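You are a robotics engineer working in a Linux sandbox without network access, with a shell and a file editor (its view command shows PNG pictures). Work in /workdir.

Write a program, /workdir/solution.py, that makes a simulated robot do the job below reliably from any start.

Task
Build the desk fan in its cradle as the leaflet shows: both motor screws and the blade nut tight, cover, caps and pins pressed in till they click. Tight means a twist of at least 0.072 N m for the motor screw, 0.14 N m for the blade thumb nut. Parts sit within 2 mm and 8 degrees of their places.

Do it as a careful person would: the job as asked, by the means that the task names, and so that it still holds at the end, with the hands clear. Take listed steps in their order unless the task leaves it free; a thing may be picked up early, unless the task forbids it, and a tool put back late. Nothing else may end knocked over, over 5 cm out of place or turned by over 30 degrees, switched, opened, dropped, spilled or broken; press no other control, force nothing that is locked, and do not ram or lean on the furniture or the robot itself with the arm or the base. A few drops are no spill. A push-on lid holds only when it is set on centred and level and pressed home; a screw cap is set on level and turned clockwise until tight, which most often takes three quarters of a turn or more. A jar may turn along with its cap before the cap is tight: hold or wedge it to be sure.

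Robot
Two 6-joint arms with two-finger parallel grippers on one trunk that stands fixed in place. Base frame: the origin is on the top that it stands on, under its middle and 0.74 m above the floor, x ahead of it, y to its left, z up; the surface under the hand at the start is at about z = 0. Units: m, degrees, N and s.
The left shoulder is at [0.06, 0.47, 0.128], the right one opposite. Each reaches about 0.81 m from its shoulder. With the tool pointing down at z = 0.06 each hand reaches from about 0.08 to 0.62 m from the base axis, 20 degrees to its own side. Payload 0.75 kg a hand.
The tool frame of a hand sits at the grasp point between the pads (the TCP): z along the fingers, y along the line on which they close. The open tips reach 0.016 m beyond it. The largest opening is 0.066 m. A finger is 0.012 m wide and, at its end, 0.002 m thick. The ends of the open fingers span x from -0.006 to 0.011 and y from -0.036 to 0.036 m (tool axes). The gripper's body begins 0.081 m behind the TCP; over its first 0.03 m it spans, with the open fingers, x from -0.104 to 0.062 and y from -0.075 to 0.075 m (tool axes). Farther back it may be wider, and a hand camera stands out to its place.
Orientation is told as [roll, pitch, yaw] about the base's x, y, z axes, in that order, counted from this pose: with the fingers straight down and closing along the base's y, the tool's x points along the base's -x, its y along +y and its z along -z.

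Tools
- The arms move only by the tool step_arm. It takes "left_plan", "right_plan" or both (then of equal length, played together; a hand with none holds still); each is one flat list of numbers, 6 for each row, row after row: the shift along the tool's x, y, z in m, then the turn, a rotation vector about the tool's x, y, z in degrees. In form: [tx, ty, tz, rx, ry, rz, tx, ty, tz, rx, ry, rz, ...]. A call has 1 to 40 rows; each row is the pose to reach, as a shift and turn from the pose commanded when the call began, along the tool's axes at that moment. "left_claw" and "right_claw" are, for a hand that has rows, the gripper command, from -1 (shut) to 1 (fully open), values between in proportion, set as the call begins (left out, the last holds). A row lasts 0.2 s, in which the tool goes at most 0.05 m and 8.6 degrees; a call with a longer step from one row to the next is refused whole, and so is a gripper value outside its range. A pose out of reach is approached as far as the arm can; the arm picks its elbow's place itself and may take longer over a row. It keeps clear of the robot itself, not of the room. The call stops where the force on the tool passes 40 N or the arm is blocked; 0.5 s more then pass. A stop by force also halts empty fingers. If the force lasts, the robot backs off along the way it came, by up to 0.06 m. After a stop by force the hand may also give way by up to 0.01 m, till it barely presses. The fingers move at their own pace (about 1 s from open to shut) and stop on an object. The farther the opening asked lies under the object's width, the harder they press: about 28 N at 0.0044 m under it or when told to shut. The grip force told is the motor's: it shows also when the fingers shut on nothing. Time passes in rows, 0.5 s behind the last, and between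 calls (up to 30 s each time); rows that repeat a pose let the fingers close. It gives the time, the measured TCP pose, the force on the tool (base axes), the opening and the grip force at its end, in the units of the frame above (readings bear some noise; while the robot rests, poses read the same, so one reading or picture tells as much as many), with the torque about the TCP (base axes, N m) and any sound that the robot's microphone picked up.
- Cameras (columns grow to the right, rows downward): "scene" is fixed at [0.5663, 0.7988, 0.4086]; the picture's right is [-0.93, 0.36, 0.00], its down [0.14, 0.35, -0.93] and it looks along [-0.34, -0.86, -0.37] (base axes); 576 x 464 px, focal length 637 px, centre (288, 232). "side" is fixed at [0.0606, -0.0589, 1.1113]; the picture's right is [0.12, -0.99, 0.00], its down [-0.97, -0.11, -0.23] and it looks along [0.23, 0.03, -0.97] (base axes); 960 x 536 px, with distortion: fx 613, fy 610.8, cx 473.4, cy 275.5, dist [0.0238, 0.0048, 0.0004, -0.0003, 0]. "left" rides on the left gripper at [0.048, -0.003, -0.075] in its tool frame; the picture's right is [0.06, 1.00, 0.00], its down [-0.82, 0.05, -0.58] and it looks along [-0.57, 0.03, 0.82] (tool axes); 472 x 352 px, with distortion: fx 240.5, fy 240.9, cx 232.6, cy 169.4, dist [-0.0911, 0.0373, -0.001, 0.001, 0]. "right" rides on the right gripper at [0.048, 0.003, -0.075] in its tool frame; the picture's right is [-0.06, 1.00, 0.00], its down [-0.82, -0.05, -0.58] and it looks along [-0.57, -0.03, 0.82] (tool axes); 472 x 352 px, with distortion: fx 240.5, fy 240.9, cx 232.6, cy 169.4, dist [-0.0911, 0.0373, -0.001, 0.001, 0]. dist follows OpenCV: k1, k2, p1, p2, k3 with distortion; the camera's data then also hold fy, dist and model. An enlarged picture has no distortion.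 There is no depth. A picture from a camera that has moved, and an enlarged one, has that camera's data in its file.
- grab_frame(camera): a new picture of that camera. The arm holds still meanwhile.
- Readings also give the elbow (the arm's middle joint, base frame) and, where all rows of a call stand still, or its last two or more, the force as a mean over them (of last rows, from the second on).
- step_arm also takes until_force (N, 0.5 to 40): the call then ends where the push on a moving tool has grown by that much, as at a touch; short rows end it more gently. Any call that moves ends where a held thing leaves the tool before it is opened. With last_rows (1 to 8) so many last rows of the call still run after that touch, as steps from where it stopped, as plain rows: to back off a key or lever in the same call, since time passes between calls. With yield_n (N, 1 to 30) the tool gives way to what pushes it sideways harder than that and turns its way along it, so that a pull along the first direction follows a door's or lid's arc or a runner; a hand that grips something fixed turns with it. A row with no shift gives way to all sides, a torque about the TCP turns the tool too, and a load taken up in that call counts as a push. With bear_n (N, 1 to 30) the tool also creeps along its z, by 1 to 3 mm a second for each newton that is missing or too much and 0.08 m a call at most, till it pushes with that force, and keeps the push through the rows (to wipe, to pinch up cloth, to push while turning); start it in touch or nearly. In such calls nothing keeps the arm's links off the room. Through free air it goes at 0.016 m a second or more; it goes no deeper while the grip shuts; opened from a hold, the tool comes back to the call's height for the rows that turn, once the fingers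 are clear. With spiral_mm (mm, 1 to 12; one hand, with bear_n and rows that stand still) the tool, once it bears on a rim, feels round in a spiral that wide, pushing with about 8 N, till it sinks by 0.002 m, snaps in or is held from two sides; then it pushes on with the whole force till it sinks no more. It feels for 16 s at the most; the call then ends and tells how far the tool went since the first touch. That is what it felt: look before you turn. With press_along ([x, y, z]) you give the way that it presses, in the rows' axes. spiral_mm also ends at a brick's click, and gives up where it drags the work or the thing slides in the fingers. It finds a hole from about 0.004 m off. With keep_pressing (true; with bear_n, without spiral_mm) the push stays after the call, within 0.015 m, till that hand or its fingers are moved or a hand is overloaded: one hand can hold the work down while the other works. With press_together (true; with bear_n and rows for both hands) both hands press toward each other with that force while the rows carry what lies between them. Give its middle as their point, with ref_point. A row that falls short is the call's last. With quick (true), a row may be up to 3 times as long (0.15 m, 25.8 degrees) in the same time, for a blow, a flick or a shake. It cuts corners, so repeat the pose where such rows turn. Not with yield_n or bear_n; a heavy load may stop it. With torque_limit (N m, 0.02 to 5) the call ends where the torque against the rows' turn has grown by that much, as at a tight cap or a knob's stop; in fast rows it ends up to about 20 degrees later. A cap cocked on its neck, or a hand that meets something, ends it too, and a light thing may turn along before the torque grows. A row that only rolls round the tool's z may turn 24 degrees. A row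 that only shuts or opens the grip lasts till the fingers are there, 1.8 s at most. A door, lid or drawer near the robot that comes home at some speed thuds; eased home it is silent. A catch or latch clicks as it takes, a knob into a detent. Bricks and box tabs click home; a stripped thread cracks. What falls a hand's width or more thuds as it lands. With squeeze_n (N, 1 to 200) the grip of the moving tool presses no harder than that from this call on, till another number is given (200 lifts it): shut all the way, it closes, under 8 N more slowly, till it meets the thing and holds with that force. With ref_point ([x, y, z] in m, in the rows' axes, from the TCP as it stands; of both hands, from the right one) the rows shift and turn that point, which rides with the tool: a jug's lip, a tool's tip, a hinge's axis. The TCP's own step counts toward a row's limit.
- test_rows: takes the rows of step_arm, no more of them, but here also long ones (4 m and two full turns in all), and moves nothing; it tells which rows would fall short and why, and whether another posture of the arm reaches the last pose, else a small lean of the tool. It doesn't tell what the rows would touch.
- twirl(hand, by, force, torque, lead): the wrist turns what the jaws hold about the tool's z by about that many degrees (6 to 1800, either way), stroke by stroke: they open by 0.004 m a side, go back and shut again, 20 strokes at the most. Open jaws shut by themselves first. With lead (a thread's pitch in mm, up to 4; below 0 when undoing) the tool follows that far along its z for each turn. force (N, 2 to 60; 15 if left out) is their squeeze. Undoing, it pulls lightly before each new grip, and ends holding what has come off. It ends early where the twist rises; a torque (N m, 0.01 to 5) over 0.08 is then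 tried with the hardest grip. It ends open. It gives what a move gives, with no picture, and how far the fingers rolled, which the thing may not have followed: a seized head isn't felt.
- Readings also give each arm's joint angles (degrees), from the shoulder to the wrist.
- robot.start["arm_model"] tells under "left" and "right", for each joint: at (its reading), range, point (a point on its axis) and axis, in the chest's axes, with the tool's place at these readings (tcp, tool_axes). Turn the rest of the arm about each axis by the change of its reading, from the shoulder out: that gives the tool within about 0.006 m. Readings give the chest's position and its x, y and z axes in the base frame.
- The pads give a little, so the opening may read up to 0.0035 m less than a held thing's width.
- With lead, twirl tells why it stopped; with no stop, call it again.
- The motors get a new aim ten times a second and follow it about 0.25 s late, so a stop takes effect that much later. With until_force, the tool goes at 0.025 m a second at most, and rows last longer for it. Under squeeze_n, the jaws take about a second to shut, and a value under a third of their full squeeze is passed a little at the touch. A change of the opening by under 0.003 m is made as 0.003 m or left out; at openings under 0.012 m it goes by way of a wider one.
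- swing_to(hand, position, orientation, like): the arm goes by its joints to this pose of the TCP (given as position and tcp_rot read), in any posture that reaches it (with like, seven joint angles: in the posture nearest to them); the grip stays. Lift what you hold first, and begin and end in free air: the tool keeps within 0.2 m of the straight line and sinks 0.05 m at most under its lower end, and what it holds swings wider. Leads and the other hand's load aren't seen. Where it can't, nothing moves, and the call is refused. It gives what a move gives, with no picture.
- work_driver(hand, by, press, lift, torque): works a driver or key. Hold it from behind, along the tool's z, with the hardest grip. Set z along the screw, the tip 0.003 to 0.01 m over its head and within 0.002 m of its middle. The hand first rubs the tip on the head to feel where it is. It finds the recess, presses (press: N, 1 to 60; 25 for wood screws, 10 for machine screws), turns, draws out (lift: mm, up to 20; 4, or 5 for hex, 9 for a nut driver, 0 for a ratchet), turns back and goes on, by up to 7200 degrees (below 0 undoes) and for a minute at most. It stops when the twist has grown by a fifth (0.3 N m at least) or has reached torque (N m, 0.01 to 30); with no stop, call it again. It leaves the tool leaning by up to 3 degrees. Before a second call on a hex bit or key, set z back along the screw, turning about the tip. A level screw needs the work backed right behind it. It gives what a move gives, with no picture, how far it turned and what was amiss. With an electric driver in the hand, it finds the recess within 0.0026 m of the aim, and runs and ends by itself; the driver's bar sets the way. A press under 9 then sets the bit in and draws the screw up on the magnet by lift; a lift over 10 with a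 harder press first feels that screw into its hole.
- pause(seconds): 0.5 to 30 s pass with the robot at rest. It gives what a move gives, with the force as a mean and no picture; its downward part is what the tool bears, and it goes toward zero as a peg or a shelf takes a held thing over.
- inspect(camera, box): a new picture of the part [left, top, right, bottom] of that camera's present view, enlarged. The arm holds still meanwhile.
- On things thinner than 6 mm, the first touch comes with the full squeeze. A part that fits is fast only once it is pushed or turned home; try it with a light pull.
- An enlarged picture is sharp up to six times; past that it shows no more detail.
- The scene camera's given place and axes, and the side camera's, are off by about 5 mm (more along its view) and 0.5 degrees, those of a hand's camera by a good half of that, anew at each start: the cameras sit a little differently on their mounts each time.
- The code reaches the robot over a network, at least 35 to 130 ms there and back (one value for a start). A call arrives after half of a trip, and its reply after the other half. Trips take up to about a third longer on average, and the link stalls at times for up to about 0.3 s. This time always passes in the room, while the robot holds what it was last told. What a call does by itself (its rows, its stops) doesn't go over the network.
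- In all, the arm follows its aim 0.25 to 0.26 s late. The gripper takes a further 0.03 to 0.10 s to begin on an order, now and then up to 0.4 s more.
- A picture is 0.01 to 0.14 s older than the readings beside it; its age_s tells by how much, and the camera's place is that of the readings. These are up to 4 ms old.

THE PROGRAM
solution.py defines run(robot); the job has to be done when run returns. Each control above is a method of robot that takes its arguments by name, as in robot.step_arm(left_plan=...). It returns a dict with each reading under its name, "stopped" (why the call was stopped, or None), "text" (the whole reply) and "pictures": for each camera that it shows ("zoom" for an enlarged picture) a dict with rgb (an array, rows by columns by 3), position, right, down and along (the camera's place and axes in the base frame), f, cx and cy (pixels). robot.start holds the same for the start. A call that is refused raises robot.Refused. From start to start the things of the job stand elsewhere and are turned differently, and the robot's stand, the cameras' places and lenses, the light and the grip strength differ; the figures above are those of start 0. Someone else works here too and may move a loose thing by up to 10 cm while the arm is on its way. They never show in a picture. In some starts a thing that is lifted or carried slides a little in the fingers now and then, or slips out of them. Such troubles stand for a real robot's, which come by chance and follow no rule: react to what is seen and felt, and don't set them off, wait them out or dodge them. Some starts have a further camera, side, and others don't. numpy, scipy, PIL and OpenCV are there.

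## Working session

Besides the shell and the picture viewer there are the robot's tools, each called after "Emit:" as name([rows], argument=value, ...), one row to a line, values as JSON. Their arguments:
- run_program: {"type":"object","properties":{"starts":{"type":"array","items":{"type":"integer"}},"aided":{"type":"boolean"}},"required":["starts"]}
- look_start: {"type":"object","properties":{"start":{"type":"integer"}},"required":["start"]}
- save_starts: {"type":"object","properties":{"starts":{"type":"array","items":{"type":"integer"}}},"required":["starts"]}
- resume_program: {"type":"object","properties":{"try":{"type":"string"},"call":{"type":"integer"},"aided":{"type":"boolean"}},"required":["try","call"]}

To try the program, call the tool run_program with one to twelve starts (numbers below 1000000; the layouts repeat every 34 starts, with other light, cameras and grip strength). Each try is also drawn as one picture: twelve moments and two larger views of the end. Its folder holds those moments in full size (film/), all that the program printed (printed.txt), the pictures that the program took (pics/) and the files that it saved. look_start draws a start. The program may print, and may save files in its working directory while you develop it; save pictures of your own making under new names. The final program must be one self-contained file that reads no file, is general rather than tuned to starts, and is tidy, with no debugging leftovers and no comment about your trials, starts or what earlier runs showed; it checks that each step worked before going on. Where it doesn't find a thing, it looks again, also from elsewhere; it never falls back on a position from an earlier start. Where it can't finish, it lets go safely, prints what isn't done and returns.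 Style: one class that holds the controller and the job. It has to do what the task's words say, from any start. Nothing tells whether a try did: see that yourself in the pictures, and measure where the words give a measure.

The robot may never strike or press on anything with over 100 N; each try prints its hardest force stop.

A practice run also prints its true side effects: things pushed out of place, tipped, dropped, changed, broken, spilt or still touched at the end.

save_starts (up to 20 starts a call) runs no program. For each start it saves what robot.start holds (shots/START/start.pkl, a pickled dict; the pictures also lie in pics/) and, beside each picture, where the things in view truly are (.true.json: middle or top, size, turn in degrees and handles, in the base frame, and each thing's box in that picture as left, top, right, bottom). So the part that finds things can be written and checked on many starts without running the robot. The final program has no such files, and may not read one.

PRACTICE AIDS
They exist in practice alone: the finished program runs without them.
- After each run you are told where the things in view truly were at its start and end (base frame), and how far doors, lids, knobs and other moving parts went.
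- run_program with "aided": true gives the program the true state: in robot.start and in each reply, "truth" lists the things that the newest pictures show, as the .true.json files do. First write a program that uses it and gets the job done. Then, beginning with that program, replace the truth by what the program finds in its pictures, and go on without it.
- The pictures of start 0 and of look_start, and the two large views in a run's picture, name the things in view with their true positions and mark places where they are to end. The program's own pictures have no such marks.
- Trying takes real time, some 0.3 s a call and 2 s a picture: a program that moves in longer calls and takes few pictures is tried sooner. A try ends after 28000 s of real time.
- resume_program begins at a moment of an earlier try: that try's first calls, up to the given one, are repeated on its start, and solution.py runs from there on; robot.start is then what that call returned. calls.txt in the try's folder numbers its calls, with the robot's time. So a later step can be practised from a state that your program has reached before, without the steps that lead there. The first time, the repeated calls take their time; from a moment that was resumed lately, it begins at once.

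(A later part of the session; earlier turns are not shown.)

```bash
cd /workdir; cat src/30_vision.py src/40_look.py src/42_survey.py
```

```text
    # ---------------------------------------------------------- edge fitting

    @staticmethod
    def project(picture, points):
        """Pixels and depths of points."""
        seen = apply(picture.view, points)
        depth = np.maximum(seen[..., 2], 1e-3)
        return seen[..., :2] / depth[..., None] * picture.f + picture.centre, depth

    @staticmethod
    def hides(model, points, eye):
        """Whether the model stands between the eye and each point (all in its frame)."""
        way = unit(eye - points)
        if not model.top:
            probes = points[:, None] + way[:, None] * np.arange(0.8, 34, 1.2)[:, None] * MM
            hidden = np.zeros(len(points), bool)
            for a, b, ra, rb, _ in model.tubes:
                share = (probes - a) @ (b - a) / norm(b - a) ** 2
                off = norm(probes - a - share[..., None] * (b - a))
                hidden |= ((share > 0) & (share < 1) & (off < ra + (rb - ra) * share - 0.35 * MM)).any(1)
            return hidden
        rise = np.maximum(way[:, 2], 0.05)
        near = np.maximum((model.floor - points[:, 2]) / rise, 1.2 * MM)
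        far = np.minimum((model.top - points[:, 2]) / rise, norm(eye - points))
        run = near[:, None] + np.maximum(far - near, 0)[:, None] * np.linspace(0, 1, 48) ** 1.5
        probes = points[:, None] + way[:, None] * run[..., None]
        cells = np.clip(np.round(probes[..., :2] / MM * 2 + 400).astype(int), 0, 799)
        return (model.relief[cells[..., 1], cells[..., 0]] > probes[..., 2] + 0.3 * MM).any(1)

    @staticmethod
    def behind_fingers(picture, points):
        """Whether a finger stands between the camera and each point."""
        both = np.vstack([inverse(picture.view)[:3, 3], points])
        hidden = np.zeros(len(points), bool)
        for (tool, width), side in itertools.product(picture.hands, (1, -1)):
            local = apply(inverse(tool), both) * (1, side, 1) - (0, width / 2, 0)
            outside = local @ FINGER_WEDGE[:, :3].T - FINGER_WEDGE[:, 3]
            at_eye, at_point = outside[0], outside[1:]
            slope = at_point - at_eye
            cut = -at_eye / np.where(np.abs(slope) < 1e-12, 1e-12, slope)
            enter = np.where(slope < 0, cut, 0).max(1)
            leave = np.where(slope >= 0, cut, 1).min(1)
            hidden |= np.maximum(enter, 0) < np.minimum(leave, 1)
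        return hidden

    def edges(self, model, pose, picture, screens=()):
        """The model's edge points that the picture can show, with tangents and tints."""
        eye = inverse(picture.view @ pose)[:3, 3]
        points, tangents, tints = [model.points], [model.tangents], [model.tints]
        for a, b, ra, rb, tint in model.tubes:
            axis = unit(b - a)
            across = eye - a - axis * ((eye - a) @ axis)
            lean = (ra + (rb - ra) * ((eye - a) @ axis) / norm(b - a)) / max(norm(across), 1e-6)
            if abs(lean) < 0.9:
                count = max(int(norm(b - a) / model.step), 2)
                share = ((np.arange(count) + 0.5) / count)[:, None]
                for side in (1, -1):
                    out = unit(across) * lean + side * np.cross(axis, unit(across)) * np.sqrt(1 - lean ** 2)
                    start, end = a + out * ra, b + out * rb
                    points.append(start + (end - start) * share)
                    tangents.append(np.tile(side * unit(end - start), (count, 1)))
                    tints.append(np.tile(tint, (count, 1)))
        points, tangents, tints = np.vstack(points), np.vstack(tangents), np.vstack(tints)
        pixels, depth = self.project(picture, apply(pose, points))
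        shown = (pixels > 4).all(1) & (pixels < np.array(picture.image.shape[1::-1]) - 5).all(1) & (depth > 0.02)
        points, tangents, tints = points[shown], tangents[shown], tints[shown]
        shown = ~self.hides(model, points, eye) & ~self.behind_fingers(picture, apply(pose, points))
        for other, place in screens:
            into = inverse(place) @ pose
            shown &= ~self.hides(other, apply(into, points), apply(into, eye))
        return points[shown], tangents[shown], tints[shown]

    def outline(self, picture, pose, points, tangents):
        """Pixels, outward normals and pixels per metre of edge points."""
        pixels, depth = self.project(picture, apply(pose, points))
        along = unit(self.project(picture, apply(pose, points + tangents * 1e-4))[0] - pixels)
        return pixels, np.c_[-along[:, 1], along[:, 0]], picture.f / depth

    @staticmethod
    def match(picture, pixels, normals, tints, reach):
        """For each edge point the offset (px) and contrast of the best edge within its reach (px)."""
        span = int(np.clip(np.ceil(reach.max()), 2, 40)) + 4
        offsets = np.arange(-span, span + 1)
        along = np.c_[normals[:, 1], -normals[:, 0]]
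        line = pixels[:, None] + normals[:, None] * offsets[:, None]
        profile = 0
        for aside in (-1.5, 0, 1.5):
            at = (line + aside * along[:, None]).astype(np.float32)
            profile = profile + cv2.remap(picture.image, at, None, cv2.INTER_LINEAR,
                                          borderMode=cv2.BORDER_REPLICATE) / 3
        fall = profile[:, :-2] - profile[:, 2:]
        sharp = norm(fall - cv2.blur(fall, (7, 1), borderType=cv2.BORDER_REPLICATE)) * 1.5
        fall = np.where(tints.any(1)[:, None], np.einsum("nkc,nc->nk", fall, tints), sharp)
        before, here, after = fall[:, :-2], fall[:, 1:-1], fall[:, 2:]
        offsets = offsets[2:-2]
        peak = (here > before) & (here >= after) & (np.abs(offsets) <= reach[:, None] + 1)
        strong = np.maximum(np.where(peak, here, 0).max(1, keepdims=True), 1e-6)
        merit = np.where(peak, np.minimum(here / strong, 0.6), 0) * np.exp(-(offsets / reach[:, None]) ** 2)
        rows, best = np.arange(len(pixels)), merit.argmax(1)
        a, b, c = before[rows, best], here[rows, best], after[rows, best]
        fine = np.clip((a - c) / np.minimum(2 * (a - 2 * b + c), -1e-6), -0.5, 0.5)
        return offsets[best] + fine, np.where(merit[rows, best] > 0, b, 0)

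    def fit(self, model, pictures, guess, slack, reach, screens=(), prior=None):
        """Fits the model's pose to the pictures.

        slack: how far (mm, degrees; the model's axes) it may lie from the prior pose.
        reach: how far (mm) from the guess its edges are sought at first.
        The result tells the share of the edges that were found, and how sure the pose is.
        """
        pose, prior = guess, guess if prior is None else prior
        stiffness = 1 / np.r_[np.array(slack, float) * UNITS, model.doubt] ** 2
        result = SimpleNamespace(pose=guess, share=0.0, count=0, shown=0, grip=np.zeros((6, 6)))
        reaches = [reach] + [r for r in (4.0, 2.5, 1.5, 1.0) if r < reach] + [0.7, 0.6]
        for number, reach in enumerate(reaches):
            if number in (0, 2):
                sets = [(p, *self.edges(model, pose, p, screens)) for p in pictures]
                sets = [s for s in sets if len(s[1])]
            if not sets:
                return result
            rows, misses, contrasts, noises = [], [], [], []
            for picture, points, tangents, tints in sets:
                pixels, normals, scale = self.outline(picture, pose, points, tangents)
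                offset, contrast = self.match(picture, pixels, normals, tints, np.maximum(reach * MM * scale, 1.5))
                to_camera = picture.view @ pose
                seen = apply(to_camera, points)
                pull = np.c_[normals, -(normals * seen[:, :2]).sum(1) / seen[:, 2]] @ to_camera[:3, :3]
                rows.append(np.c_[pull, np.cross(points, pull), (pull * (points - model.middle)).sum(1)])
                misses.append(offset / scale)
                contrasts.append(contrast)
                noises.append(np.hypot(0.25 / scale, 0.08 * MM))
            rows, misses, contrasts, noises = (np.concatenate(x) for x in (rows, misses, contrasts, noises))
            trust = np.clip((contrasts - 1.0) / 4.0, 0, 1)
            away, change = np.r_[step_of(inverse(prior) @ pose), 0], np.zeros(7)
            for limit in (1.2, 0.8, 0.6, 0.45):
                limit = np.maximum(limit * reach * MM, 4 * noises)
                weight = trust * np.clip(1 - ((misses - rows @ change) / limit) ** 2, 0, 1) ** 2 / (3 * noises) ** 2
                grip = rows.T @ (rows * weight[:, None])
                change = np.linalg.solve(grip + np.diag(stiffness), rows.T @ (weight * misses) - stiffness * away)
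            pose = pose @ motion(change[:6])
        found = trust * (np.abs(misses - rows @ change) < 3 * noises)
        return SimpleNamespace(pose=pose, share=found.mean(), count=found.sum(), shown=len(found), grip=grip[:6, :6])

    def search(self, model, picture, guess, radius, yaws, grain, keep=3, screens=()):
        """The best few poses among the guess shifted (mm) and turned on the level."""
        pivot = shift(*apply(guess, model.middle))
        blur = max(0.55 * grain * MM * picture.f / self.project(picture, pivot[:3, 3])[1], 0.6)
        shrink = min(1.0, 1.2 / blur)
        image = cv2.resize(picture.image, None, fx=shrink, fy=shrink, interpolation=cv2.INTER_AREA)
        image = cv2.GaussianBlur(image, (0, 0), blur * shrink)
        fine = min(1.0, 2.2 * shrink)
        edges = self.grain_of(cv2.resize(picture.image, None, fx=fine, fy=fine, interpolation=cv2.INTER_AREA))
        edges = cv2.resize(cv2.GaussianBlur(edges, (0, 0), blur * fine), image.shape[1::-1]) * max(blur * fine, 1) * 1.5
        slopes = np.dstack([cv2.Sobel(image, cv2.CV_32F, 1, 0) / 4, cv2.Sobel(image, cv2.CV_32F, 0, 1) / 4, edges])
        slopes[[0, -1]] = slopes[:, [0, -1]] = 0
        side = np.arange(-int(radius / grain), int(radius / grain) + 1) * grain * MM
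        grid = np.array([(x, y, 0) for x in side for y in side if np.hypot(x, y) <= radius * MM + 1e-9])
        found, listed = [], np.inf
        for yaw in yaws:
            pose = pivot @ turn(z=yaw) @ inverse(pivot) @ guess
            if abs(yaw - listed) > 20:
                listed, shown = yaw, self.edges(model, pose, picture, screens)
                points, tangents, tints = (x[::max(len(shown[0]) // 90, 1)] for x in shown)
            if len(points) < 8:
                continue
            pixels, normals, _ = self.outline(picture, pose, points, tangents)
            at = np.round((self.project(picture, apply(pose, points) + grid[:, None])[0] + 0.5) * shrink - 0.5).astype(int)
            slope = slopes[np.clip(at[..., 1], 0, len(image) - 1), np.clip(at[..., 0], 0, image.shape[1] - 1)]
            (x, y), fall = normals.T, -((slope[..., :3] * normals[:, :1] + slope[..., 3:6] * normals[:, 1:]) * tints).sum(2)
            sharp = slope[..., 6] * (x * x - y * y) + slope[..., 7] * 2 * x * y
            score = np.where(tints.any(1), fall / (np.abs(fall) + 4), sharp).mean(1)
            found.append((score.max(), shift(*grid[score.argmax()]) @ pose, points))
        best = []
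        for _, pose, points in sorted(found, key=lambda item: -item[0]):
            if all(norm(apply(pose, points) - apply(other, points)).max() > 4 * grain * MM for other in best):
                best.append(pose)
            if len(best) == keep:
                break
        return best

    # --------------------------------------------------------------- looking

    def picture(self, arm, points=None, margin=6.0, most=5.0):
        """An undistorted picture from a hand's camera, enlarged to the points with a margin (mm)."""
        size, lens = arm.size, arm.lens
        low, high = np.zeros(2), size
        if points is not None:
            seen = apply(inverse(self.tool(arm) @ arm.mount), points)
            depth = np.maximum(seen[:, 2:], 0.02)
            rays = np.clip(np.vstack([(seen[:, :2] + way * margin * MM) / depth for way in (1, -1)]), -1.2, 1.2)
            square = (rays ** 2).sum(1, keepdims=True)
            pixels = rays * (1 + lens["dist"][0] * square + lens["dist"][1] * square ** 2) * lens["f"]
            pixels = np.clip(pixels + (lens["cx"], lens["cy"]), 0, size)
            span = size * np.clip((np.ptp(pixels, axis=0) / size).max(), 1 / most, 1)
            low = np.clip((pixels.min(0) + pixels.max(0) - span) / 2, 0, size - span)
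            high = low + span
        return self.snap(arm, low, high)

    def snap(self, arm, low, high):
        shot = self.robot.inspect(camera=arm.name, box=np.r_[low, high].tolist())["pictures"]["zoom"]
        read = self.told_angles(arm, self.told_camera(shot) @ inverse(arm.told_mount))
        tool, mate = chain(arm.base, read + arm.zeros)[6], self.other(arm)
        image = shot["rgb"].astype(np.float32)
        return SimpleNamespace(image=cv2.GaussianBlur(image, (0, 0), 0.7), f=shot["f"], read=read, tool=tool,
                               centre=np.array([shot["cx"], shot["cy"]]) - 0.5, view=inverse(tool @ arm.mount),
                               hands=[(tool, arm.width), (self.tool(mate), mate.width)])

    def eye_pose(self, arm, target, distance, roll=0.0, slant=(0.0, 0.0), up=0.25):
        """The tool pose from which the camera sees the target, above the fingers, from that far.

        slant: the line of sight's lean (degrees) outward from the shoulder and to the left of that.
        roll: the camera's turn about that line; at 0 the fingers are on the shoulder's side.
        """
        out = np.degrees(np.arctan2(*(np.array(target) - arm.base[:3, 3])[1::-1]))
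        sight = shift(*target) @ turn(z=out) @ turn(slant[1], -slant[0]) @ turn(z=roll - 90) @ turn(x=180)
        return sight @ shift(z=-distance) @ turn(x=-np.degrees(np.arctan(up))) @ inverse(arm.mount)

    # ----------------------------------------------------------- calibration

    def match_readings(self):
        """Learns how the told places of the cameras go with the told tool poses."""
        steps = {arm.name: [] for arm in self.arms}
        for _ in range(4):
            self.note(self.robot.pause(seconds=1.5))
            for arm in self.arms:
                shot = self.robot.inspect(camera=arm.name, box=[0, 0, *arm.size.tolist()])["pictures"]["zoom"]
                steps[arm.name].append(step_of(inverse(self.told_pose(arm.name) @ arm.told_mount) @ self.told_camera(shot)))
        for arm in self.arms:
            arm.told_mount = arm.told_mount @ motion(np.mean(steps[arm.name][1:], 0))

    def recalibrate(self, arm):
        """Fits the arm's errors to all its sights of the cradle."""
        reads = np.array([sight.read for sight in arm.sights])

        def misses(errors):
            base, zeros, mount = self.geometry(arm, errors)
            cameras = chain(base, reads + zeros)[:, 6] @ mount
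            return np.array([sight.scale @ step_of(camera @ sight.cradle) for sight, camera in zip(arm.sights, cameras)])

        for number in range(6):
            miss = misses(arm.errors)
            trust = 1 / np.sqrt(1 + (miss ** 2).sum(1, keepdims=True) / (15 if number > 2 else np.inf))
            slopes = np.array([((misses(arm.errors + step) - miss) * trust).ravel() for step in np.eye(18) * 1e-6]).T / 1e-6
            rows = np.r_[slopes, np.diag(1 / DOUBT)]
            arm.errors = arm.errors - np.linalg.lstsq(rows, np.r_[(miss * trust).ravel(), arm.errors / DOUBT], rcond=None)[0]
        arm.base, arm.zeros, arm.mount = self.geometry(arm, arm.errors)
        self.note_stands()
        return (misses(arm.errors) ** 2).sum(1)

    def sight_cradle(self, arm):
        """Finds the cradle in a new picture and adds that to the arm's sights."""
        count = len(arm.sights)
        picture = self.picture(arm) if count < 2 else self.picture(arm, CRADLE.points, 25 if count < 4 else 8)
        tries = [(12, 2, (0,))] * (count > 3) + [(40, 3, (-4, 0, 4))] * (count > 0) + [(110, 4.5, range(-8, 9, 4))]
        for radius, grain, yaws in tries:
            fits = []
            for guess in self.search(CRADLE, picture, shift(), radius, yaws, grain):
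                for lean in [(0, 0)] + [(4, 0), (-4, 0), (0, 4), (0, -4)] * (radius > 20):
                    rough = self.fit(CRADLE, [picture], guess @ turn(*lean), (20, 20, 20, 5, 5, 5), 3 * grain)
                    fits.append(self.fit(CRADLE, [picture], rough.pose, (20, 20, 20, 5, 5, 5), 3))
            best = max(fits, key=lambda fit: fit.count, default=None)
            if best and best.share > 0.62 and best.count > 200:
                noise = 2 * np.linalg.inv(best.grip) + np.diag(np.array([0.25, 0.25, 0.25, 0.06, 0.06, 0.06]) * UNITS) ** 2
                arm.sights.append(SimpleNamespace(read=picture.read, cradle=picture.view @ best.pose,
                                                  scale=np.linalg.inv(np.linalg.cholesky(noise))))
                return self.recalibrate(arm)

    def calibrate(self, arm):
        """Looks at the cradle from many sides to learn where the arm and its camera truly are."""
        views = [(0.36, 0, (10, 0)), (0.34, 60, (15, 0)), (0.34, -60, (15, 0)), (0.3, 0, (-5, 15)), (0.3, 180, (15, 0)),
                 (0.27, 110, (30, -15)), (0.27, -110, (30, 15)), (0.3, 0, (30, -20)), (0.25, 90, (0, 10)),
                 (0.25, -90, (0, -10)), (0.24, 150, (-5, -12)), (0.24, -150, (35, 12)), (0.26, 30, (20, 25)),
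                 (0.26, -30, (-5, -22)), (0.3, 75, (35, 0)), (0.3, -75, (5, 20)), (0.33, 20, (0, 0))]
        for distance, roll, slant in views:
            for _ in range(40):
                goal = posture(arm.base, self.eye_pose(arm, (0.015, 0, 0), distance, roll, slant, 0.3))
                if goal is not None and self.room(arm, goal) > 0.03 and chain(arm.base, goal)[6, 2, 3] > 0.11:
                    self.travel(arm, goal, rest=2)
                    misses = self.sight_cradle(arm)
                    if misses is not None and (misses < 25).sum() >= 12:
                        return
                    break
                distance, roll = distance + self.random.normal(0.002, 0.01), roll + self.random.normal(0, 8)
                slant = slant + self.random.normal((1, 0), 3)
        if len(arm.sights) < 6:
            raise Trouble("the cradle wasn't found")


    # ---------------------------------------------------------------- survey

    def go_and_see(self, arm, target, distance, floor, slant=(0, 0), scatter=14):
        """Takes the arm to a free posture in which its camera sees the target; tells whether there was one.

        floor: the least height of the tool. scatter: how far (degrees) the slant may stray.
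        """
        self.park(self.other(arm))
        best = (np.inf, None)
        for attempt in range(260):
            if attempt > 90 and best[1] is not None:
                break
            away = self.random.normal(0, scatter * (0.4 + attempt / 130), 2)
            far = distance * self.random.uniform(0.92, 1.08 + attempt / 1000)
            pose = self.eye_pose(arm, target, far, self.random.uniform(-180, 180), away + slant)
            goal = posture(arm.base, pose)
            if goal is None or pose[2, 3] < floor or goal[2] < 30 * DEG:
                continue
            cost = norm(away) / 10 + np.abs(goal - self.angles(arm)).max() * 0.5
            if cost < best[0] and self.room(arm, goal).min() > 0.022:
                sight = np.linspace(target, (pose @ arm.mount)[:3, 3], 12)[4:]
                if self.gaps(sight).min() > 0.012:
                    best = (cost, goal)
        if best[1] is not None:
            self.travel(arm, best[1], rest=3)
        return best[1] is not None

    def nearer(self, point):
        """Both arms, the one nearer to the point first."""
        return sorted(self.arms, key=lambda arm: norm(arm.base[:2, 3] - point[:2]))

    def panorama(self, arm):
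        """Four enlarged pictures of what lies beyond the fingers, joined into one."""
        tiles = [self.snap(arm, arm.size * corner, arm.size * np.add(corner, 0.35))
                 for corner in itertools.product((0.18, 0.47), (0.02, 0.31))]
        whole, size = SimpleNamespace(**vars(tiles[-1])), np.array(tiles[0].image.shape[1::-1])
        rays = np.array([(np.array([(0, 0), size]) - tile.centre) / tile.f for tile in tiles])
        low, high = np.sort(rays[:, 0], 0)[1], np.sort(rays[:, 1], 0)[-2]
        whole.centre, total = -low * whole.f, 0
        fade = np.outer(*(np.minimum(np.arange(n), np.arange(n)[::-1]) + 0.01 for n in size[::-1])).astype(np.float32)
        for tile in tiles:
            scale = whole.f / tile.f
            layers = np.dstack([tile.image * fade[..., None], fade])
            total = total + cv2.warpAffine(layers, np.c_[np.eye(2) * scale, whole.centre - tile.centre * scale],
                                           ((high - low) * whole.f).astype(int))
        whole.image = total[..., :3] / np.maximum(total[..., 3:], 1e-6)
        return whole

    def note_leaflet(self, pictures):
        """Narrows the room kept for the leaflet to where it stands."""
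        guesses = [guess for picture in pictures for guess in self.search(LEAFLET, picture, shift(0.195), 60, range(-12, 13), 4, 2)]
        fits = [self.fit(LEAFLET, pictures, guess, (30, 30, 1, 0.3, 0.3, 5), 8) for guess in guesses]
        best = max(fits, key=lambda fit: fit.count, default=None)
        if best and best.share > 0.7 and best.count > 60:
            self.blocks["leaflet"] = np.array([(*apply(best.pose, (0.1 + 0.006 * i, 0, 0))[:2] / MM, heading(best.pose),
                                                102 - 6 * i, 213, 0, 26 + 20.8 * i) for i in range(13)])

    def sweep(self, spots):
        """Overlapping pictures of the bench round the spots."""
        pictures = []
        for arm in self.arms:
            for x, y in spots:
                if (y > 0) == (arm is self.left) and self.go_and_see(arm, (x, y, 0), 0.29, 0.12):
                    pictures.append(self.panorama(arm))
        return pictures
```

```bash
cd /workdir; cat src/44_detect.py src/50_things.py
```

```text
    # ------------------------------------------------------------- detecting

    @staticmethod
    def grain_of(image):
        """For each pixel how surely a sharp edge runs there, times the cosine and sine of twice its angle."""
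        across, down = (cv2.Sobel(image, cv2.CV_32F, *order) / 4 for order in ((1, 0), (0, 1)))
        energy = (across ** 2 + down ** 2).mean(2) + 1e-6
        ridge = np.maximum(np.sqrt(energy) - cv2.GaussianBlur(np.sqrt(energy), (0, 0), 1.5), 0) ** 2
        sure = ridge / (ridge + 0.8 * np.median(energy) + 0.1 + 0.01 * energy) / energy
        return np.dstack([(across ** 2 - down ** 2).mean(2) * sure, 2 * (across * down).mean(2) * sure])

    def chart(self, pictures, z, cell):
        """The pictures' edges as seen from straight above on a level, each place from its best picture."""
        origin = np.array([AREA[0][0], AREA[1][0], z]) * MM
        size = (np.ptp(AREA, axis=1) / cell).astype(int)
        chart, best = np.zeros((*size[::-1], 2), np.float32), np.zeros(size[::-1], np.float32)
        for picture in pictures:
            height, width = picture.image.shape[:2]
            pixels = np.dstack(np.meshgrid(np.linspace(0, width, 48), np.linspace(0, height, 36))).reshape(-1, 2)
            camera = inverse(picture.view)
            rays = np.c_[(pixels - picture.centre) / picture.f, np.ones(len(pixels))] @ camera[:3, :3].T
            points = camera[:3, 3] + rays * ((origin[2] - camera[2, 3]) / np.minimum(rays[:, 2], -0.3))[:, None]
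            free = np.pad(~self.behind_fingers(picture, points).reshape(36, 48)[1:-1, 1:-1], 1).astype(np.uint8)
            inward = np.clip(cv2.distanceTransform(free, cv2.DIST_L2, 3) - 1, 0, 9)
            worth = (inward * unit(rays)[:, 2].reshape(36, 48) ** 4).astype(np.float32)
            cells = (points - origin)[:, :2] / (cell * MM)
            low, high = np.clip([cells.min(0), cells.max(0)], 0, size).astype(int)
            if (high - low).min() > 20:
                warp = cv2.findHomography(cells[free.ravel() > 0] - low, pixels[free.ravel() > 0])[0]
                fine = max(int(round(cell * MM * picture.f / camera[2, 3] * 0.7)), 1)
                finer = np.array([[1, 0, (1 - fine) / 2], [0, 1, (1 - fine) / 2], [0, 0, fine]])
                level = cv2.warpPerspective(picture.image, warp @ finer, (high - low) * fine, flags=cv2.INTER_LINEAR | cv2.WARP_INVERSE_MAP,
                                            borderMode=cv2.BORDER_REPLICATE)
                edges = cv2.resize(self.grain_of(level), high - low, interpolation=cv2.INTER_AREA) * fine
                worth = cv2.warpPerspective(cv2.resize(worth, (width, height)), warp, high - low, flags=cv2.INTER_LINEAR | cv2.WARP_INVERSE_MAP)
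                box = np.s_[low[1]:high[1], low[0]:high[0]]
                better = worth > best[box]
                chart[box][better], best[box][better] = edges[better], worth[better]
        return chart, origin

    def spot(self, part, rest, pictures, count):
        """The poses on the open bench at which the part's edges match the pictures best.

        rest: its pose at the bench's origin.
        """
        fold = 1 if 30 < tilt(rest) < 150 else part.fold
        above = SimpleNamespace(view=inverse(shift(z=2) @ DOWN), f=2000, centre=np.array([500, 500]), hands=[],
                                image=np.empty((1000, 1000, 0)))
        points, tangents, _ = self.edges(part.model, rest, above)
        points, tangents = apply(rest, points) / MM, tangents @ rest[:3, :3].T
        near = np.abs(points[:, 2] - part.level) < 6.5
        points, angles = points[near, :2], np.arctan2(tangents[near, 1], tangents[near, 0])
        reach = norm(points).max()
        cell = 0.8 if reach < 22 else 1.5
        chart, origin = self.chart(pictures, part.level, cell)
        half = int(reach / cell) + 2
        yaws = np.linspace(0, 360 / fold, int(2 * np.pi * reach / fold / (2.4 * cell)), endpoint=False) if fold else [0]
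        best, turns = np.full(chart.shape[:2], -np.inf, np.float32), np.zeros(chart.shape[:2])
        chart = cv2.copyMakeBorder(cv2.GaussianBlur(chart, (0, 0), 1.0), half, half, half, half, cv2.BORDER_CONSTANT)
        for yaw in yaws:
            at = np.round(points @ turn(z=yaw)[:2, :2].T / cell).astype(int) + half
            twice = 2 * (angles + yaw * DEG)
            template = np.zeros((2 * half + 1, 2 * half + 1, 2), np.float32)
            np.add.at(template, (at[:, 1], at[:, 0]), -np.c_[np.cos(twice), np.sin(twice)])
            score = cv2.matchTemplate(chart, template, cv2.TM_CCORR) / len(points)
            turns[score > best], best = yaw, np.maximum(best, score)
        rows, columns = np.nonzero((best >= cv2.dilate(best, np.ones((15, 15), np.uint8))) & (best > 0.01))
        spots = origin + np.c_[columns, rows, 0 * rows] * cell * MM
        free = self.gaps(spots * (1, 1, 0) + (0, 0, 12.5 * MM)) > 0
        order = np.argsort(-best[rows, columns] * free)[:min(count, free.sum())]
        return [lying(*spots[i, :2], turns[rows[i], columns[i]]) @ rest for i in order]

    def views_of(self, point, pictures, least=8 * MM):
        """The pictures that show the point with that much room round it, the best first."""
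        rooms = []
        for picture in pictures:
            pixel, depth = self.project(picture, point)
            room = np.r_[pixel, picture.image.shape[1::-1] - pixel].min() * depth / picture.f
            if room > least and depth > 0.05:
                rooms.append((room - 0.1 * self.behind_fingers(picture, point + RING).mean(), picture))
        return [picture for _, picture in sorted(rooms, key=lambda item: -item[0])]

    def detect(self, part, pictures, least=0.42):
        """The pose of the part on the bench that the pictures bear out best, or None."""
        best = (least, None)
        for rank, pose in enumerate(self.spot(part, shift(), pictures, 30)):
            views = self.views_of(apply(pose, part.model.middle), pictures, 0.02 - part.radius)[:4]
            for guess in [pose, pose @ turn(z=180)][:1 + (part.fold == 1)] if views else ():
                fits = []
                for picture in views:
                    fits.append(self.fit(part.model, [picture], guess, self.slack(part, 8, 1, 0.3, 8), 4))
                    if fits[0].share < 0.3:
                        break
                merit = sum(fit.count for fit in fits) / (sum(fit.shown for fit in fits) + 12) - 0.08 * (rank > 0)
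                if merit > best[0]:
                    best = (merit, max(fits, key=lambda fit: fit.count).pose)
        return best[1]

    def suspects(self, pictures):
        """The places where a pin may lie, the likeliest first."""
        found = []
        for (height, lean), count in zip(PIN_LIES[::3], (70, 25)):
            for pose in self.spot(PIN, lie(height, lean), pictures, count):
                middle, axis = apply(pose, PIN.model.middle), apply(pose, np.linspace((0, 0, 0.004), (0, 0, 0.028), 5))
                on_something = self.gaps(middle * (1, 1, 0)) < 4 * MM
                lies = [(height + 8 * (self.gaps(middle * (1, 1, 0)) < 0), lean)]
                for picture in self.views_of(middle, pictures)[:2]:
                    rays = inverse(picture.view)[:3, 3] - axis
                    rises = np.arange(0.0125, 0.2, 0.006)[:, None, None] - axis[:, 2:]
                    if (self.gaps(axis + rays / rays[:, 2:] * rises).min(0) < MM).mean() < 0.5:
                        fits = self.pin_fits(picture, middle, 6, lies)
                        if fits and fits[0].count > 50:
                            found.append((fits[0].share - 0.22 * on_something, apply(fits[0].pose, PIN.model.middle)))
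        return sorted(found, key=lambda item: -item[0])

    # ---------------------------------------------------------------- things

    def add_thing(self, part, pose):
        thing = SimpleNamespace(part=part, name=f"{part.name} {len(self.things)}", fitted=False, tight=False, failed=[])
        self.things.append(thing)
        self.note_thing(thing, pose)
        return thing

    def note_thing(self, thing, pose, anchor=True):
        """Records where a thing is (None: unknown) and the room that it takes.

        anchor: whether later looks are to keep to this height.
        """
        thing.pose, part = pose, thing.part
        if pose is None:
            self.blocks.pop(thing.name, None)
            return
        if anchor:
            thing.height = apply(pose, part.model.middle)[2]
        if tilt(pose) < 12:
            blocks = part.blocks + (0, 0, heading(pose), 0, 0, 0, pose[2, 3] / MM)
            blocks[:, :2] = apply(pose, part.blocks[:, :3] * (MM, MM, 0))[:, :2] / MM
        else:
            thing.pose = pose if part.fold else belly_down(pose)
            balls = part.balls if part.fold else part.balls[part.balls[:, 3] > MM]
            (x, y, z), r = apply(pose, balls[:, :3]).T / MM, balls[:, 3] / MM
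            blocks = np.c_[x, y, 0 * r, r, r, r, z + r]
        self.blocks[thing.name] = blocks

    def all_of(self, part):
        return [thing for thing in self.things if thing.part is part]

    def the(self, part):
        return self.all_of(part)[0]

    @staticmethod
    def middle(thing):
        return apply(thing.pose, thing.part.model.middle)

    def screens(self, arm, thing):
        """The other things that may hide some of the thing from the arm's camera."""
        screens = [(CRADLE, shift())] * (thing.part in (PIN, SCREW))
        for other in self.things:
            if arm.load is not None and other is arm.load.thing:
                if other is not thing:
                    screens.append((other.part.model, self.tool(arm) @ arm.load.pose))
            elif other is not thing and other.name in self.blocks:
                apart = norm(other.pose[:2, 3] - thing.pose[:2, 3])
                if apart < other.part.radius + thing.part.radius + 0.03:
                    screens.append((WHIRL if other.part is ROTOR and other.fitted else other.part.model, other.pose))
        return screens

    def close_up(self, arm, part, pose, margin):
        return self.picture(arm, apply(pose, part.balls[:, :3]), margin + part.balls[:, 3].max() / MM)

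    @staticmethod
    def slack(part, aside, up, lean, spin):
        return aside, aside, up, lean, lean, spin if part.fold else 0.01

    def locate(self, arm, thing, radius, askew=False):
        """Fits a thing in a new picture; it is sought that far (mm) from where it was.

        askew: whether it may also be higher or lower, or tilted.
        """
        part, screens, upright = thing.part, self.screens(arm, thing), tilt(thing.pose) < 30
        picture = self.close_up(arm, part, thing.pose, radius + 3)
        guesses = [thing.pose]
        if radius > 3:
            yaws = (0,) if upright and not part.fold else (-5, 0, 5)
            guesses += self.search(part.model, picture, thing.pose, radius, yaws, 1, 2, screens)
        free = 8 if radius > 3 else 2
        slack = self.slack(part, free, *(3, 4) if askew else (1.5, 0.4), free) if upright else (1, 8, 8, 10, 2, 0.01)
        fits = [self.fit(part.model, [picture], guess, slack, 2 + askew, screens,
                         raised(guess, thing.height - apply(guess, part.model.middle)[2])) for guess in guesses]
        best = max(fits, key=lambda fit: fit.count)
        if best.share > 0.55 and best.count > (50 if thing.fitted else 25):
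            self.note_thing(thing, best.pose, askew)
            return True
        return False

    def look_at(self, thing, askew=False):
        """Takes a camera to where the thing was; returns the arm that then sees it, or None."""
        middle = self.middle(thing)
        for arm in self.nearer(middle):
            if self.go_and_see(arm, middle, 0.14 + thing.part.radius, middle[2] + 0.05, scatter=10):
                return arm if self.locate(arm, thing, 12, askew) else None
        return None

    def check_load(self, arm):
        """Fits the held thing in a new picture; tells whether it was seen."""
        load, part = arm.load, arm.load.part
        if not self.holds(arm):
            raise Trouble(f"the {part.name} isn't held")
        picture = self.close_up(arm, part, self.tool(arm) @ load.pose, 7)
        pivot, slack = picture.tool @ shift(*FINGER_ENDS), self.slack(part, 2, 1.5, 3, 3)
        near = [(0, 0, lean, 0) for lean in (0, 5, -5)]
        far = [(*slid, 0) for slid in itertools.product((0, 4, -4), (0, 4, -3), (0, 12, -12, 24, -24)) if any(slid)]
        far += itertools.product((0,), (0,), (0, 12, -12), (10, -10, 20, -20))
        for slides, least in ((near, 0.6), (near + far, 0.45)):
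            fits = []
            for x, z, lean, skew in slides:
                moved = pivot @ shift(x * MM, 0, z * MM) @ turn(0, lean, skew) @ shift(*-FINGER_ENDS)
                prior = picture.tool @ load.taken if (x, z, lean, skew) in near else None
                fit = self.fit(part.model, [picture], moved @ load.pose, slack, 2.5, prior=prior)
                fits.append((fit.count * fit.share * (1 if prior is not None else 0.8), prior is None, fit))
            _, slid, best = max(fits, key=lambda item: item[0])
            if best.share > least and best.count > 20:
                load.pose = inverse(picture.tool) @ best.pose
                if slid or norm(step_of(inverse(load.taken) @ load.pose) / UNITS / slack) > 2.5:
                    load.taken = load.pose
                return True
        return False

    @staticmethod
    def holds(arm):
        return arm.load.width - min(5 * MM, arm.load.width / 2) < arm.width < arm.load.width + 3.5 * MM

    # ------------------------------------------------------------- searching

    def pin_fits(self, picture, middle, radius, lies=PIN_LIES):
        """The best few fits of a pin that lies any way round near a point."""
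        guesses, screens = [], [(CRADLE, shift())]
        for height, lean in lies:
            yaws = range(0, 360, 8) if lean < 180 else (0,)
            guesses += self.search(PIN.model, picture, shift(*middle[:2]) @ lie(height, lean), radius, yaws, 1, 2)
        fits = [self.fit(PIN.model, [picture], guess, PIN_SLACK, 2.5, screens) for guess in guesses]
        return sorted(fits, key=lambda fit: -fit.count)[:3]

    def pin_seen(self, pictures, middle, radius):
        """The pose of the pin that all the pictures show near a point, or None."""
        best, screens = (0.76, None), [(CRADLE, shift())]
        for rough in [fit for picture in pictures for fit in self.pin_fits(picture, middle, radius)]:
            fits = [rough] * len(pictures)
            for reach in (3, 1):
                fits = [self.fit(PIN.model, [picture], fit.pose, PIN_SLACK, reach, screens) for picture, fit in zip(pictures, fits)]
            apart = step_of(inverse(fits[0].pose) @ fits[-1].pose)[3:5]
            share = sum(fit.count for fit in fits) / (sum(fit.shown for fit in fits) + 10) - max(norm(apart) / DEG - 8, 0) / 100
            if share > best[0]:
                best = (share, [(picture, fit) for picture, fit in zip(pictures, fits) if fit.count > 30])
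        if not best[1]:
            return None
        middles = np.array([apply(fit.pose, PIN.model.middle) for _, fit in best[1]])
        rays = unit(middles - [inverse(picture.view)[:3, 3] for picture, _ in best[1]])
        weights = np.eye(3) - 0.9 * rays[:, :, None] * rays[:, None]
        middle = np.linalg.solve(weights.sum(0), np.einsum("nij,nj->i", weights, middles))
        x, y, z = unit(sum(fit.pose[:3, 2] for _, fit in best[1]))
        height, lean = middle[2] / MM, np.degrees(np.arccos(z))
        height, lean = next((flat for flat in PIN_LIES if abs(flat[0] - height) < 2.6 and abs(flat[1] - lean) < 4
                             and (flat[0] != 13 or self.gaps(middle * (1, 1, 0), blocks=self.blocks["plate"]) < 0)
                             and flat[0] != 8), (height - 0.7, lean))
        return lying(*middle[:2], np.degrees(np.arctan2(y, x))) @ lie(height, lean)

    def examine(self, middle, radius=10):
        """Finds out from two sides how a pin lies near a point; None if there is none."""
        for arm in self.nearer(middle):
            pictures = [self.picture(arm, [middle], radius + 19) for slant in ((12, 22), (12, -22))
                        if self.go_and_see(arm, middle, 0.15, 0.06, slant, 7)]
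            if pictures:
                return self.pin_seen(pictures, middle, radius)
        return None

    def find_pins(self, pictures):
        """Gives a place to the pins that have none, as far as the pictures lead to them."""
        tried = []
        for merit, middle in self.suspects(pictures):
            lost = [pin for pin in self.all_of(PIN) if pin.pose is None]
            known = [self.middle(pin) for pin in self.all_of(PIN) if pin.pose is not None]
            if not lost or merit < 0.42 or len(tried) == 10:
                break
            if all(norm(middle[:2] - other[:2]) > 0.012 for other in known + tried):
                tried.append(middle)
                pose = self.examine(middle)
                if pose is not None and all(norm(apply(pose, PIN.model.middle) - other) > 0.006 for other in known):
                    self.note_thing(lost[0], pose)

    def find(self, thing):
        """Looks for a thing where it was last, then round about, then all over the bench."""
        rounds = [SPOTS, [(x + 0.06, y - 0.07) for x, y in SPOTS]]
        if thing.pose is not None:
            x, y, _ = middle = self.middle(thing)
            if thing.part is PIN and (tilt(thing.pose) > 30 or not self.look_at(thing, True)):
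                self.note_thing(thing, None)
                self.note_thing(thing, self.examine(middle * (1, 1, 0) + (0, 0, 0.006)))
            elif thing.part is not PIN and not self.look_at(thing, True):
                self.note_thing(thing, None)
            rounds = [[(x, y)], [(x + 0.08 * a, y + 0.08 * b) for a, b in CORNERS]] + rounds
        for spots in rounds:
            if thing.pose is None and thing.part is PIN:
                others = [pin for pin in self.all_of(PIN) if pin.pose is None and pin is not thing]
                self.find_pins(self.sweep(spots))
                found = next((pin for pin in others if pin.pose is not None), None)
                if thing.pose is None and found:
                    self.note_thing(thing, found.pose)
                    self.note_thing(found, None)
            elif thing.pose is None:
                self.note_thing(thing, self.detect(thing.part, self.sweep(spots), 0.42 if len(spots) > 4 else 0.55))
                if thing.pose is not None and not self.look_at(thing):
                    self.note_thing(thing, None)
        if thing.pose is None:
            raise Trouble(f"the {thing.part.name} wasn't found")
```

```bash
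cd /workdir; cat src/54_plan.py src/55_handle.py
```

```text
    # -------------------------------------------------------------- planning

    @staticmethod
    def grasps(thing, rough):
        """The ways to hold a thing, as tool poses in its frame; rough ones only serve to move it about the bench."""
        part, ways = thing.part, []
        spare = min(part.spare, 7 * MM) if rough else part.spare

        def add(ends, cost=0.0, width=part.width, spare=spare):
            ways.append(SimpleNamespace(pose=ends @ DOWN @ shift(*-FINGER_ENDS), width=width, opening=width + spare,
                                        cost=cost, rough=rough))

        if part is DRIVER:
            add(shift(*part.hold) @ turn(y=-14) @ shift(z=-0.014))
        elif part is ROTOR:
            for gap, closing, lean in itertools.product(range(106, 466, 72), ACROSS, (0, 15, -15, 30, -30)[:5 if rough else 1]):
                add(turn(z=gap) @ shift(5 * MM, 0, part.hold[2]) @ turn(z=closing) @ turn(y=lean))
        elif part is NUT and not rough:
            for closing in part.closings:
                add(shift(*part.hold) @ turn(z=closing) @ shift(-FINGER_ENDS[0]))
        elif part is PIN:
            standing = not 20 < tilt(thing.pose) < 160
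            holds = [(27, 12.9, 4.5, 0), (18, 5.4, 3.5, 2), (10, 5.4, 2.5, 4)][:3 if rough else 1]
            skews = range(0, 360, 30) if standing else (0, 22, -22)[:3 if rough else 1]
            leans = range(-50, 51, 10) if tilt(thing.pose) < 160 else (30, -30)
            for (along, width, depth, cost), lean, closing, skew in itertools.product(holds, leans, ACROSS, skews):
                centre = shift(z=along * MM) @ turn(y=tilt(thing.pose)) @ turn(z=skew)
                ends = centre @ turn(y=lean) @ shift(-lean / 20 * MM, 0, -depth * MM) @ turn(z=closing)
                askew = bool(skew) and not standing
                add(ends, cost + 2 * askew, (width + 1.5 * askew) * MM, spare + askew * MM)
        else:
            offsets = {COVER.name: (0, 20, -20, 40, -40, 56, -56), BATTERY.name: (0, 13, -13, 25, -25)}.get(part.name, (0,))
            offsets = offsets if rough else offsets[:3 if part is COVER else 1]
            steepest = 60 if rough and part not in (HOUSING, GUARD) else 40
            for closing, lean, offset in itertools.product(part.closings, range(-steepest, steepest + 1, 10), offsets):
                ends = shift(*part.hold) @ turn(z=closing) @ shift(offset * MM, 0, 3 * MM * abs(np.sin(lean * DEG)))
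                add(ends @ turn(y=lean), abs(offset) / 8)
        return ways

    def ease(self, arm, poses, width, touching, brush=0.5):
        """How awkward it is for the arm to take the tool poses; infinite where it can't.

        brush: how deep (mm) the fingers may brush what stands beside them.
        """
        postures = []
        for pose in poses:
            postures.append(posture(arm.base, pose))
            if postures[-1] is None:
                return np.inf
        body, fingers = (gaps.min() / MM for gaps in self.clearance(arm, postures, width, None, touching, True))
        if body < 8 or fingers < -brush:
            return np.inf
        margins = np.minimum(postures - LOWEST, HIGHEST - postures).min(0) / DEG
        return (np.maximum(1 - margins / (10, 10, 22, 20, 22, 20), 0) ** 2).sum() * 6 \
            + max(1 - body / 30, 0) ** 2 * 3 + max(1 - fingers / 5, 0) ** 2 * 8 + ((180 - tilt(poses[0])) / 17) ** 2

    def picks(self, thing, rough=False, pose=None, ignore=()):
        """The feasible ways to take the thing up, the easiest first: (cost, arm, grasp)."""
        there = thing if pose is None else SimpleNamespace(part=thing.part, pose=pose)
        picks = []
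        for arm, grasp in itertools.product(self.arms, self.grasps(there, rough)):
            tool = there.pose @ grasp.pose
            cost = grasp.cost + self.ease(arm, [tool, tool @ shift(z=-0.05), raised(tool, 0.025)], grasp.opening,
                                          [thing.name, *ignore], 1.5 if rough else 0.5)
            cost += 12 * sum(norm((tool - failed)[:3, :3].ravel()) < 0.3 and norm((tool - failed)[:3, 3]) < 0.012
                             for failed in thing.failed)
            if cost < np.inf:
                picks.append((cost, arm, grasp))
        return sorted(picks, key=lambda pick: pick[0])

    def plan(self, thing, picks, seats, touching=()):
        """The best way to take the thing to one of the seats, or None."""
        best = None
        for cost, arm, grasp in picks[:80]:
            for seat in seats if best is None or cost < best.cost - 0.1 else ():
                poses = [seat @ grasp.pose, raised(seat @ grasp.pose, 0.045)]
                total = cost + self.ease(arm, poses, grasp.width + 6 * MM, [thing.name, *touching])
                if total < (best.cost if best else np.inf):
                    best = SimpleNamespace(cost=total, arm=arm, grasp=grasp, seat=seat)
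        return best

    def free_spots(self, thing):
        """Places on the bare bench with room for the thing, those between the arms first."""
        grid = np.array([(x, y, 0) for x in np.arange(-0.2, 0.21, 0.015) for y in np.arange(-0.36, 0.37, 0.015)])
        room = self.gaps(grid, [thing.name]) - (0.02 if thing.part is PIN else thing.part.radius)
        between = (self.left.base[:3, 3] + self.right.base[:3, 3]) / 2 * (1, 1, 0) + (0.14, 0, 0)
        spots = []
        for spot in grid[np.argsort(norm(grid - between) + 6 * np.maximum(0.035 - room, 0) + 9 * (room < 0.012))[:(room >= 0.012).sum()]]:
            if all(norm(spot - other) > 0.055 for other in spots):
                spots.append(spot)
        return spots[:16]

    def plan_aside(self, thing, picks, seats, touching):
        """The best way to put the thing on the bare bench, so that it can go from there to one of the seats."""
        part, rest, spare = thing.part, shift(), None
        if part is PIN:
            rest = turn(y=-115 if tilt(thing.pose) > 160 else -80) @ shift(*-part.model.middle)
            rest = raised(rest, -apply(rest, part.model.points)[:, 2].min())
        for spot in self.free_spots(thing):
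            rests = [shift(*spot) @ turn(z=yaw) @ rest for yaw in range(0, 360, 30)]
            if part is PIN and seats and tilt(rest) < 90:
                spare = spare or self.plan(thing, picks, rests)
                rests = [rest for rest in rests if self.goes_on(thing, rest, seats, touching)]
            way = self.plan(thing, picks, rests)
            if way and (part is PIN or not seats or self.goes_on(thing, way.seat, seats, touching)):
                return way
            spare = spare or way
        return spare

    def goes_on(self, thing, pose, seats, touching):
        """Whether the thing could be taken with ease from the pose to one of the seats."""
        way = self.plan(thing, self.picks(thing, pose=pose), seats, touching)
        return way is not None and way.cost < 17

    # -------------------------------------------------------------- handling

    def pick(self, arm, thing, grasp):
        """Takes the thing up, steered by the camera."""
        part = thing.part
        self.park(self.other(arm))
        self.set_claw(arm, grasp.opening)
        depth = max(self.blocks[thing.name][:, 6].max() * MM - apply(thing.pose @ grasp.pose, FINGER_ENDS)[2], 0)
        thing.failed.append(thing.pose @ grasp.pose)
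        self.travel(arm, thing.pose @ grasp.pose @ shift(z=-depth - 0.035), rest=2)
        if not self.locate(arm, thing, 10):
            raise Trouble(f"the {part.name} isn't where it was")
        self.glide(arm, thing.pose @ grasp.pose @ shift(z=-0.018), rest=2)
        if not self.locate(arm, thing, 2) and not self.locate(arm, thing, 6):
            raise Trouble(f"the {part.name} isn't where it was")
        goal = thing.pose @ grasp.pose
        self.settle(arm, goal @ shift(z=-0.011), 0.6 if part is ROTOR else 0.9, height=2)
        lag = arm.lag.copy()
        self.glide(arm, goal, 0.004, rest=2)
        if part is not ROTOR:
            self.settle(arm, goal, 0.9, height=0.7, tries=3)
        arm.lag = lag
        self.set_claw(arm, 0)
        pose = inverse(self.tool(arm)) @ thing.pose
        pose[1, 3] -= apply(pose @ grasp.pose, FINGER_ENDS)[1]
        arm.load = SimpleNamespace(thing=thing, part=part, pose=pose, taken=pose, width=grasp.width,
                                   home=self.tool(arm) @ pose, hold=inverse(pose))
        if grasp.rough and part is PIN and 3 * MM < arm.width < 15 * MM:
            arm.load.width = arm.width
        if not self.holds(arm):
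            arm.load = None
            self.set_claw(arm, grasp.opening)
            raise Trouble(f"the fingers missed the {part.name}")
        del self.blocks[thing.name]
        self.glide(arm, raised(self.tool(arm), 0.078 if part is DRIVER else 0.022), 0.005, rest=1)
        if not self.check_load(arm) and not grasp.rough:
            raise Trouble(f"the {part.name} isn't seen in the fingers")
        thing.failed.pop()

    def lower(self, arm, seat, entry):
        """Lowers the held thing onto the seat till it gets there or stops; returns how far (mm) it stays above."""
        load = arm.load
        push = self.pushing(arm, seat[:3, 3], 3)
        for stage in np.linspace(entry + 2, 0, int(entry / (20 if entry > 30 else 6)) + 2)[1:]:
            self.glide(arm, raised(seat, stage * MM) @ inverse(load.pose), 0.003, rest=2, push=push, learn=False)
            height = ((self.tool(arm) @ load.pose)[2, 3] - seat[2, 3]) / MM
            if height > stage + 2.5:
                break
        return height

    def insert(self, arm, guide, place, entry, proud):
        """Takes the held thing to its place in the guide's frame.

        entry: how far (mm) above its place it first meets something. proud: how far above it may stay.
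        """
        load = arm.load

        def goal(height):
            return raised(guide.pose @ place, height * MM) @ inverse(load.pose)

        self.travel(arm, goal(entry + 22), rest=2)
        for attempt in range(13):
            for height in (entry + 8, entry + 2)[attempt > 0:]:
                self.check_load(arm)
                if guide.part is not None and load.part not in (COVER, GUARD, PIN):
                    self.locate(arm, guide, 2)
                self.glide(arm, goal(height), 0.006, rest=2)
            nudge = shift(*apply(turn(z=137.5 * attempt), (0.65 * MM * np.sqrt(attempt), 0, 0)))
            self.settle(arm, nudge @ goal(entry + 2), 0.45, load.pose[:3, 3], 1.0)
            if self.lower(arm, nudge @ guide.pose @ place, entry) < proud:
                return
            self.relax(arm)
            self.glide(arm, goal(entry + 7), 0.004, rest=2, learn=False)
        raise Trouble(f"the {load.part.name} doesn't go in")

    def let_go(self, arm, back=0.03):
        load = arm.load
        self.relax(arm)
        self.note_thing(load.thing, self.tool(arm) @ load.pose)
        arm.load = None
        self.set_claw(arm, load.width + (4 if load.part is BATTERY else 24 if load.part is DRIVER else 7) * MM)
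        self.glide(arm, self.tool(arm) @ shift(z=-back), 0.006, rest=2)

    def put_down(self, arm, seat, hold):
        """Sets the held thing down where it came from, or on the bare bench.

        hold: the tool's pose in the thing's frame as it was taken. If the thing has turned in the
        fingers since, and has no way up or can't be levelled, the hand keeps to that.
        """
        load, thing = arm.load, arm.load.thing
        if thing.part in (DRIVER, SCREW) and seat[2, 3] > 3 * MM:
            self.insert(arm, BENCH_TOP, seat, 68 if thing.part is DRIVER else 10, 6)
        else:
            self.travel(arm, raised(seat @ hold, 0.03), rest=2)
            self.check_load(arm)
            if tilt(seat) > 30 or posture(arm.base, seat @ inverse(load.pose)) is None:
                lowest = [(apply(pose, load.part.balls[:, :3])[:, 2] - load.part.balls[:, 3]).min()
                          for pose in (seat, seat @ hold @ load.pose)]
                seat = raised(seat @ hold @ load.pose, lowest[0] - lowest[1])
            self.glide(arm, raised(seat, 6 * MM) @ inverse(load.pose), 0.006, rest=2)
            self.lower(arm, seat, 3)
        self.let_go(arm, 0.09 if thing.part is DRIVER else 0.03)
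        self.note_thing(thing, seat)

    def set_aside(self, thing, seats=(), touching=(), neighbours=True):
        """Moves a thing to the open bench, first making room for the fingers if there is none."""
        picks = self.picks(thing, True)
        if not picks and neighbours:
            loose = [other for other in self.things if other is not thing and other.name in self.blocks
                     and not other.fitted and other.part not in (DRIVER, SCREW)]
            for other in sorted(loose, key=lambda other: self.gaps(self.middle(thing), blocks=self.blocks[other.name]))[:3]:
                if self.picks(thing, True, ignore=[other.name]) and self.picks(other, True):
                    return self.persist(other, self.set_aside, other, neighbours=False)
        way = self.plan_aside(thing, picks, seats, touching) if picks else None
        if way is None:
            return self.shove(thing)
        self.pick(way.arm, thing, way.grasp)
        self.put_down(way.arm, way.seat, way.grasp.pose)
        if thing.part is PIN:
            self.find(thing)

    def shove(self, thing):
        raise Trouble(f"the fingers can't get at the {thing.part.name}")

    def fetch(self, thing, seats, touching):
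        """Takes the thing up in a way that suits one of the seats, by way of the open bench if need be.

        A thing that will hide the housing is fetched only after a look at that from where the hand will be.
        """
        for relays in range(5):
            way = self.plan(thing, self.picks(thing), seats, touching)
            if way is not None and (way.cost < 24 or relays or thing.part in (SCREW, DRIVER)):
                if thing.part in (COVER, GUARD):
                    self.park(self.other(way.arm))
                    self.set_claw(way.arm, way.grasp.opening)
                    self.travel(way.arm, raised(way.seat @ way.grasp.pose, 0.04), rest=2)
                    self.locate(way.arm, self.the(HOUSING), 4)
                self.pick(way.arm, thing, way.grasp)
                way.grasp.pose = inverse(way.arm.load.pose)
                way = self.plan(thing, [(0, way.arm, way.grasp)], seats, touching)
                if way is None:
                    raise Trouble(f"the {thing.part.name} has turned in the fingers")
                return way
            self.set_aside(thing, seats, touching)
        raise Trouble(f"no way to take the {thing.part.name} to its place")

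    def thumb(self, arm, thing, top, since):
        """Presses on the top (mm) of a thing with shut fingers till it snaps in; tells whether it did."""
        spot, near = apply(thing.pose, (0, 0, top * MM)), [other.name for other in self.things if other.fitted] + [thing.name]
        ways = [(each, lying(*spot[:2], yaw, spot[2]) @ DOWN @ shift(*-FINGER_ENDS)) for each in self.arms for yaw in range(0, 360, 30)]
        arm, goal = min(ways, key=lambda way: self.ease(way[0], [way[1], raised(way[1], 0.03)], 0, near) + 4 * (way[0] is not arm))
        self.park(self.other(arm))
        self.set_claw(arm, 0)
        self.travel(arm, raised(goal, 0.025), rest=2)
        self.settle(arm, raised(goal, 0.005), 0.8)
        for height in self.press(arm, goal, FINGER_ENDS, range(3, 29, 2)):
            if self.sounded("snap", since):
                break
        self.relax(arm)
        self.glide(arm, raised(self.tool(arm), 0.03), 0.006, rest=2)
        return self.sounded("snap", since)

    def sounded(self, sound, since):
        return any(sound in heard for heard in self.heard[since:])

    # -------------------------------------------------------------- recovery

    def recover(self):
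        """Frees both hands and lifts them clear, after a step went wrong."""
        for arm in self.arms:
            if arm.load is not None and not self.holds(arm):
                thing, last = arm.load.thing, self.tool(arm) @ arm.load.pose
                self.note_thing(thing, raised(last, arm.load.home[2, 3] - last[2, 3]))
                arm.load = None
            if self.room(arm, self.angles(arm)) < 0.02:
                self.relax(arm)
                if arm.load is None:
                    self.set_claw(arm, arm.width + 5 * MM)
                    self.glide(arm, self.tool(arm) @ shift(z=-0.03), 0.006, learn=False)
                with contextlib.suppress(Trouble):
                    self.glide(arm, raised(self.tool(arm), 0.03), 0.006, learn=False)
        for arm in self.arms:
            if arm.load is not None:
                self.park(self.other(arm))
                self.put_down(arm, arm.load.home, arm.load.hold)

    def persist(self, thing, step, *arguments, **options):
        """Does a step with a thing; if that goes wrong, looks for the thing afresh and tries again."""
        for attempt in range(6):
            try:
                if attempt:
                    self.recover()
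                if thing is not None and (attempt or thing.pose is None):
                    self.find(thing)
                return step(*arguments, **options)
            except Trouble as trouble:
                print(f"{self.reply['clock']:.0f} s: {trouble}")
                if attempt == 5:
                    raise
```

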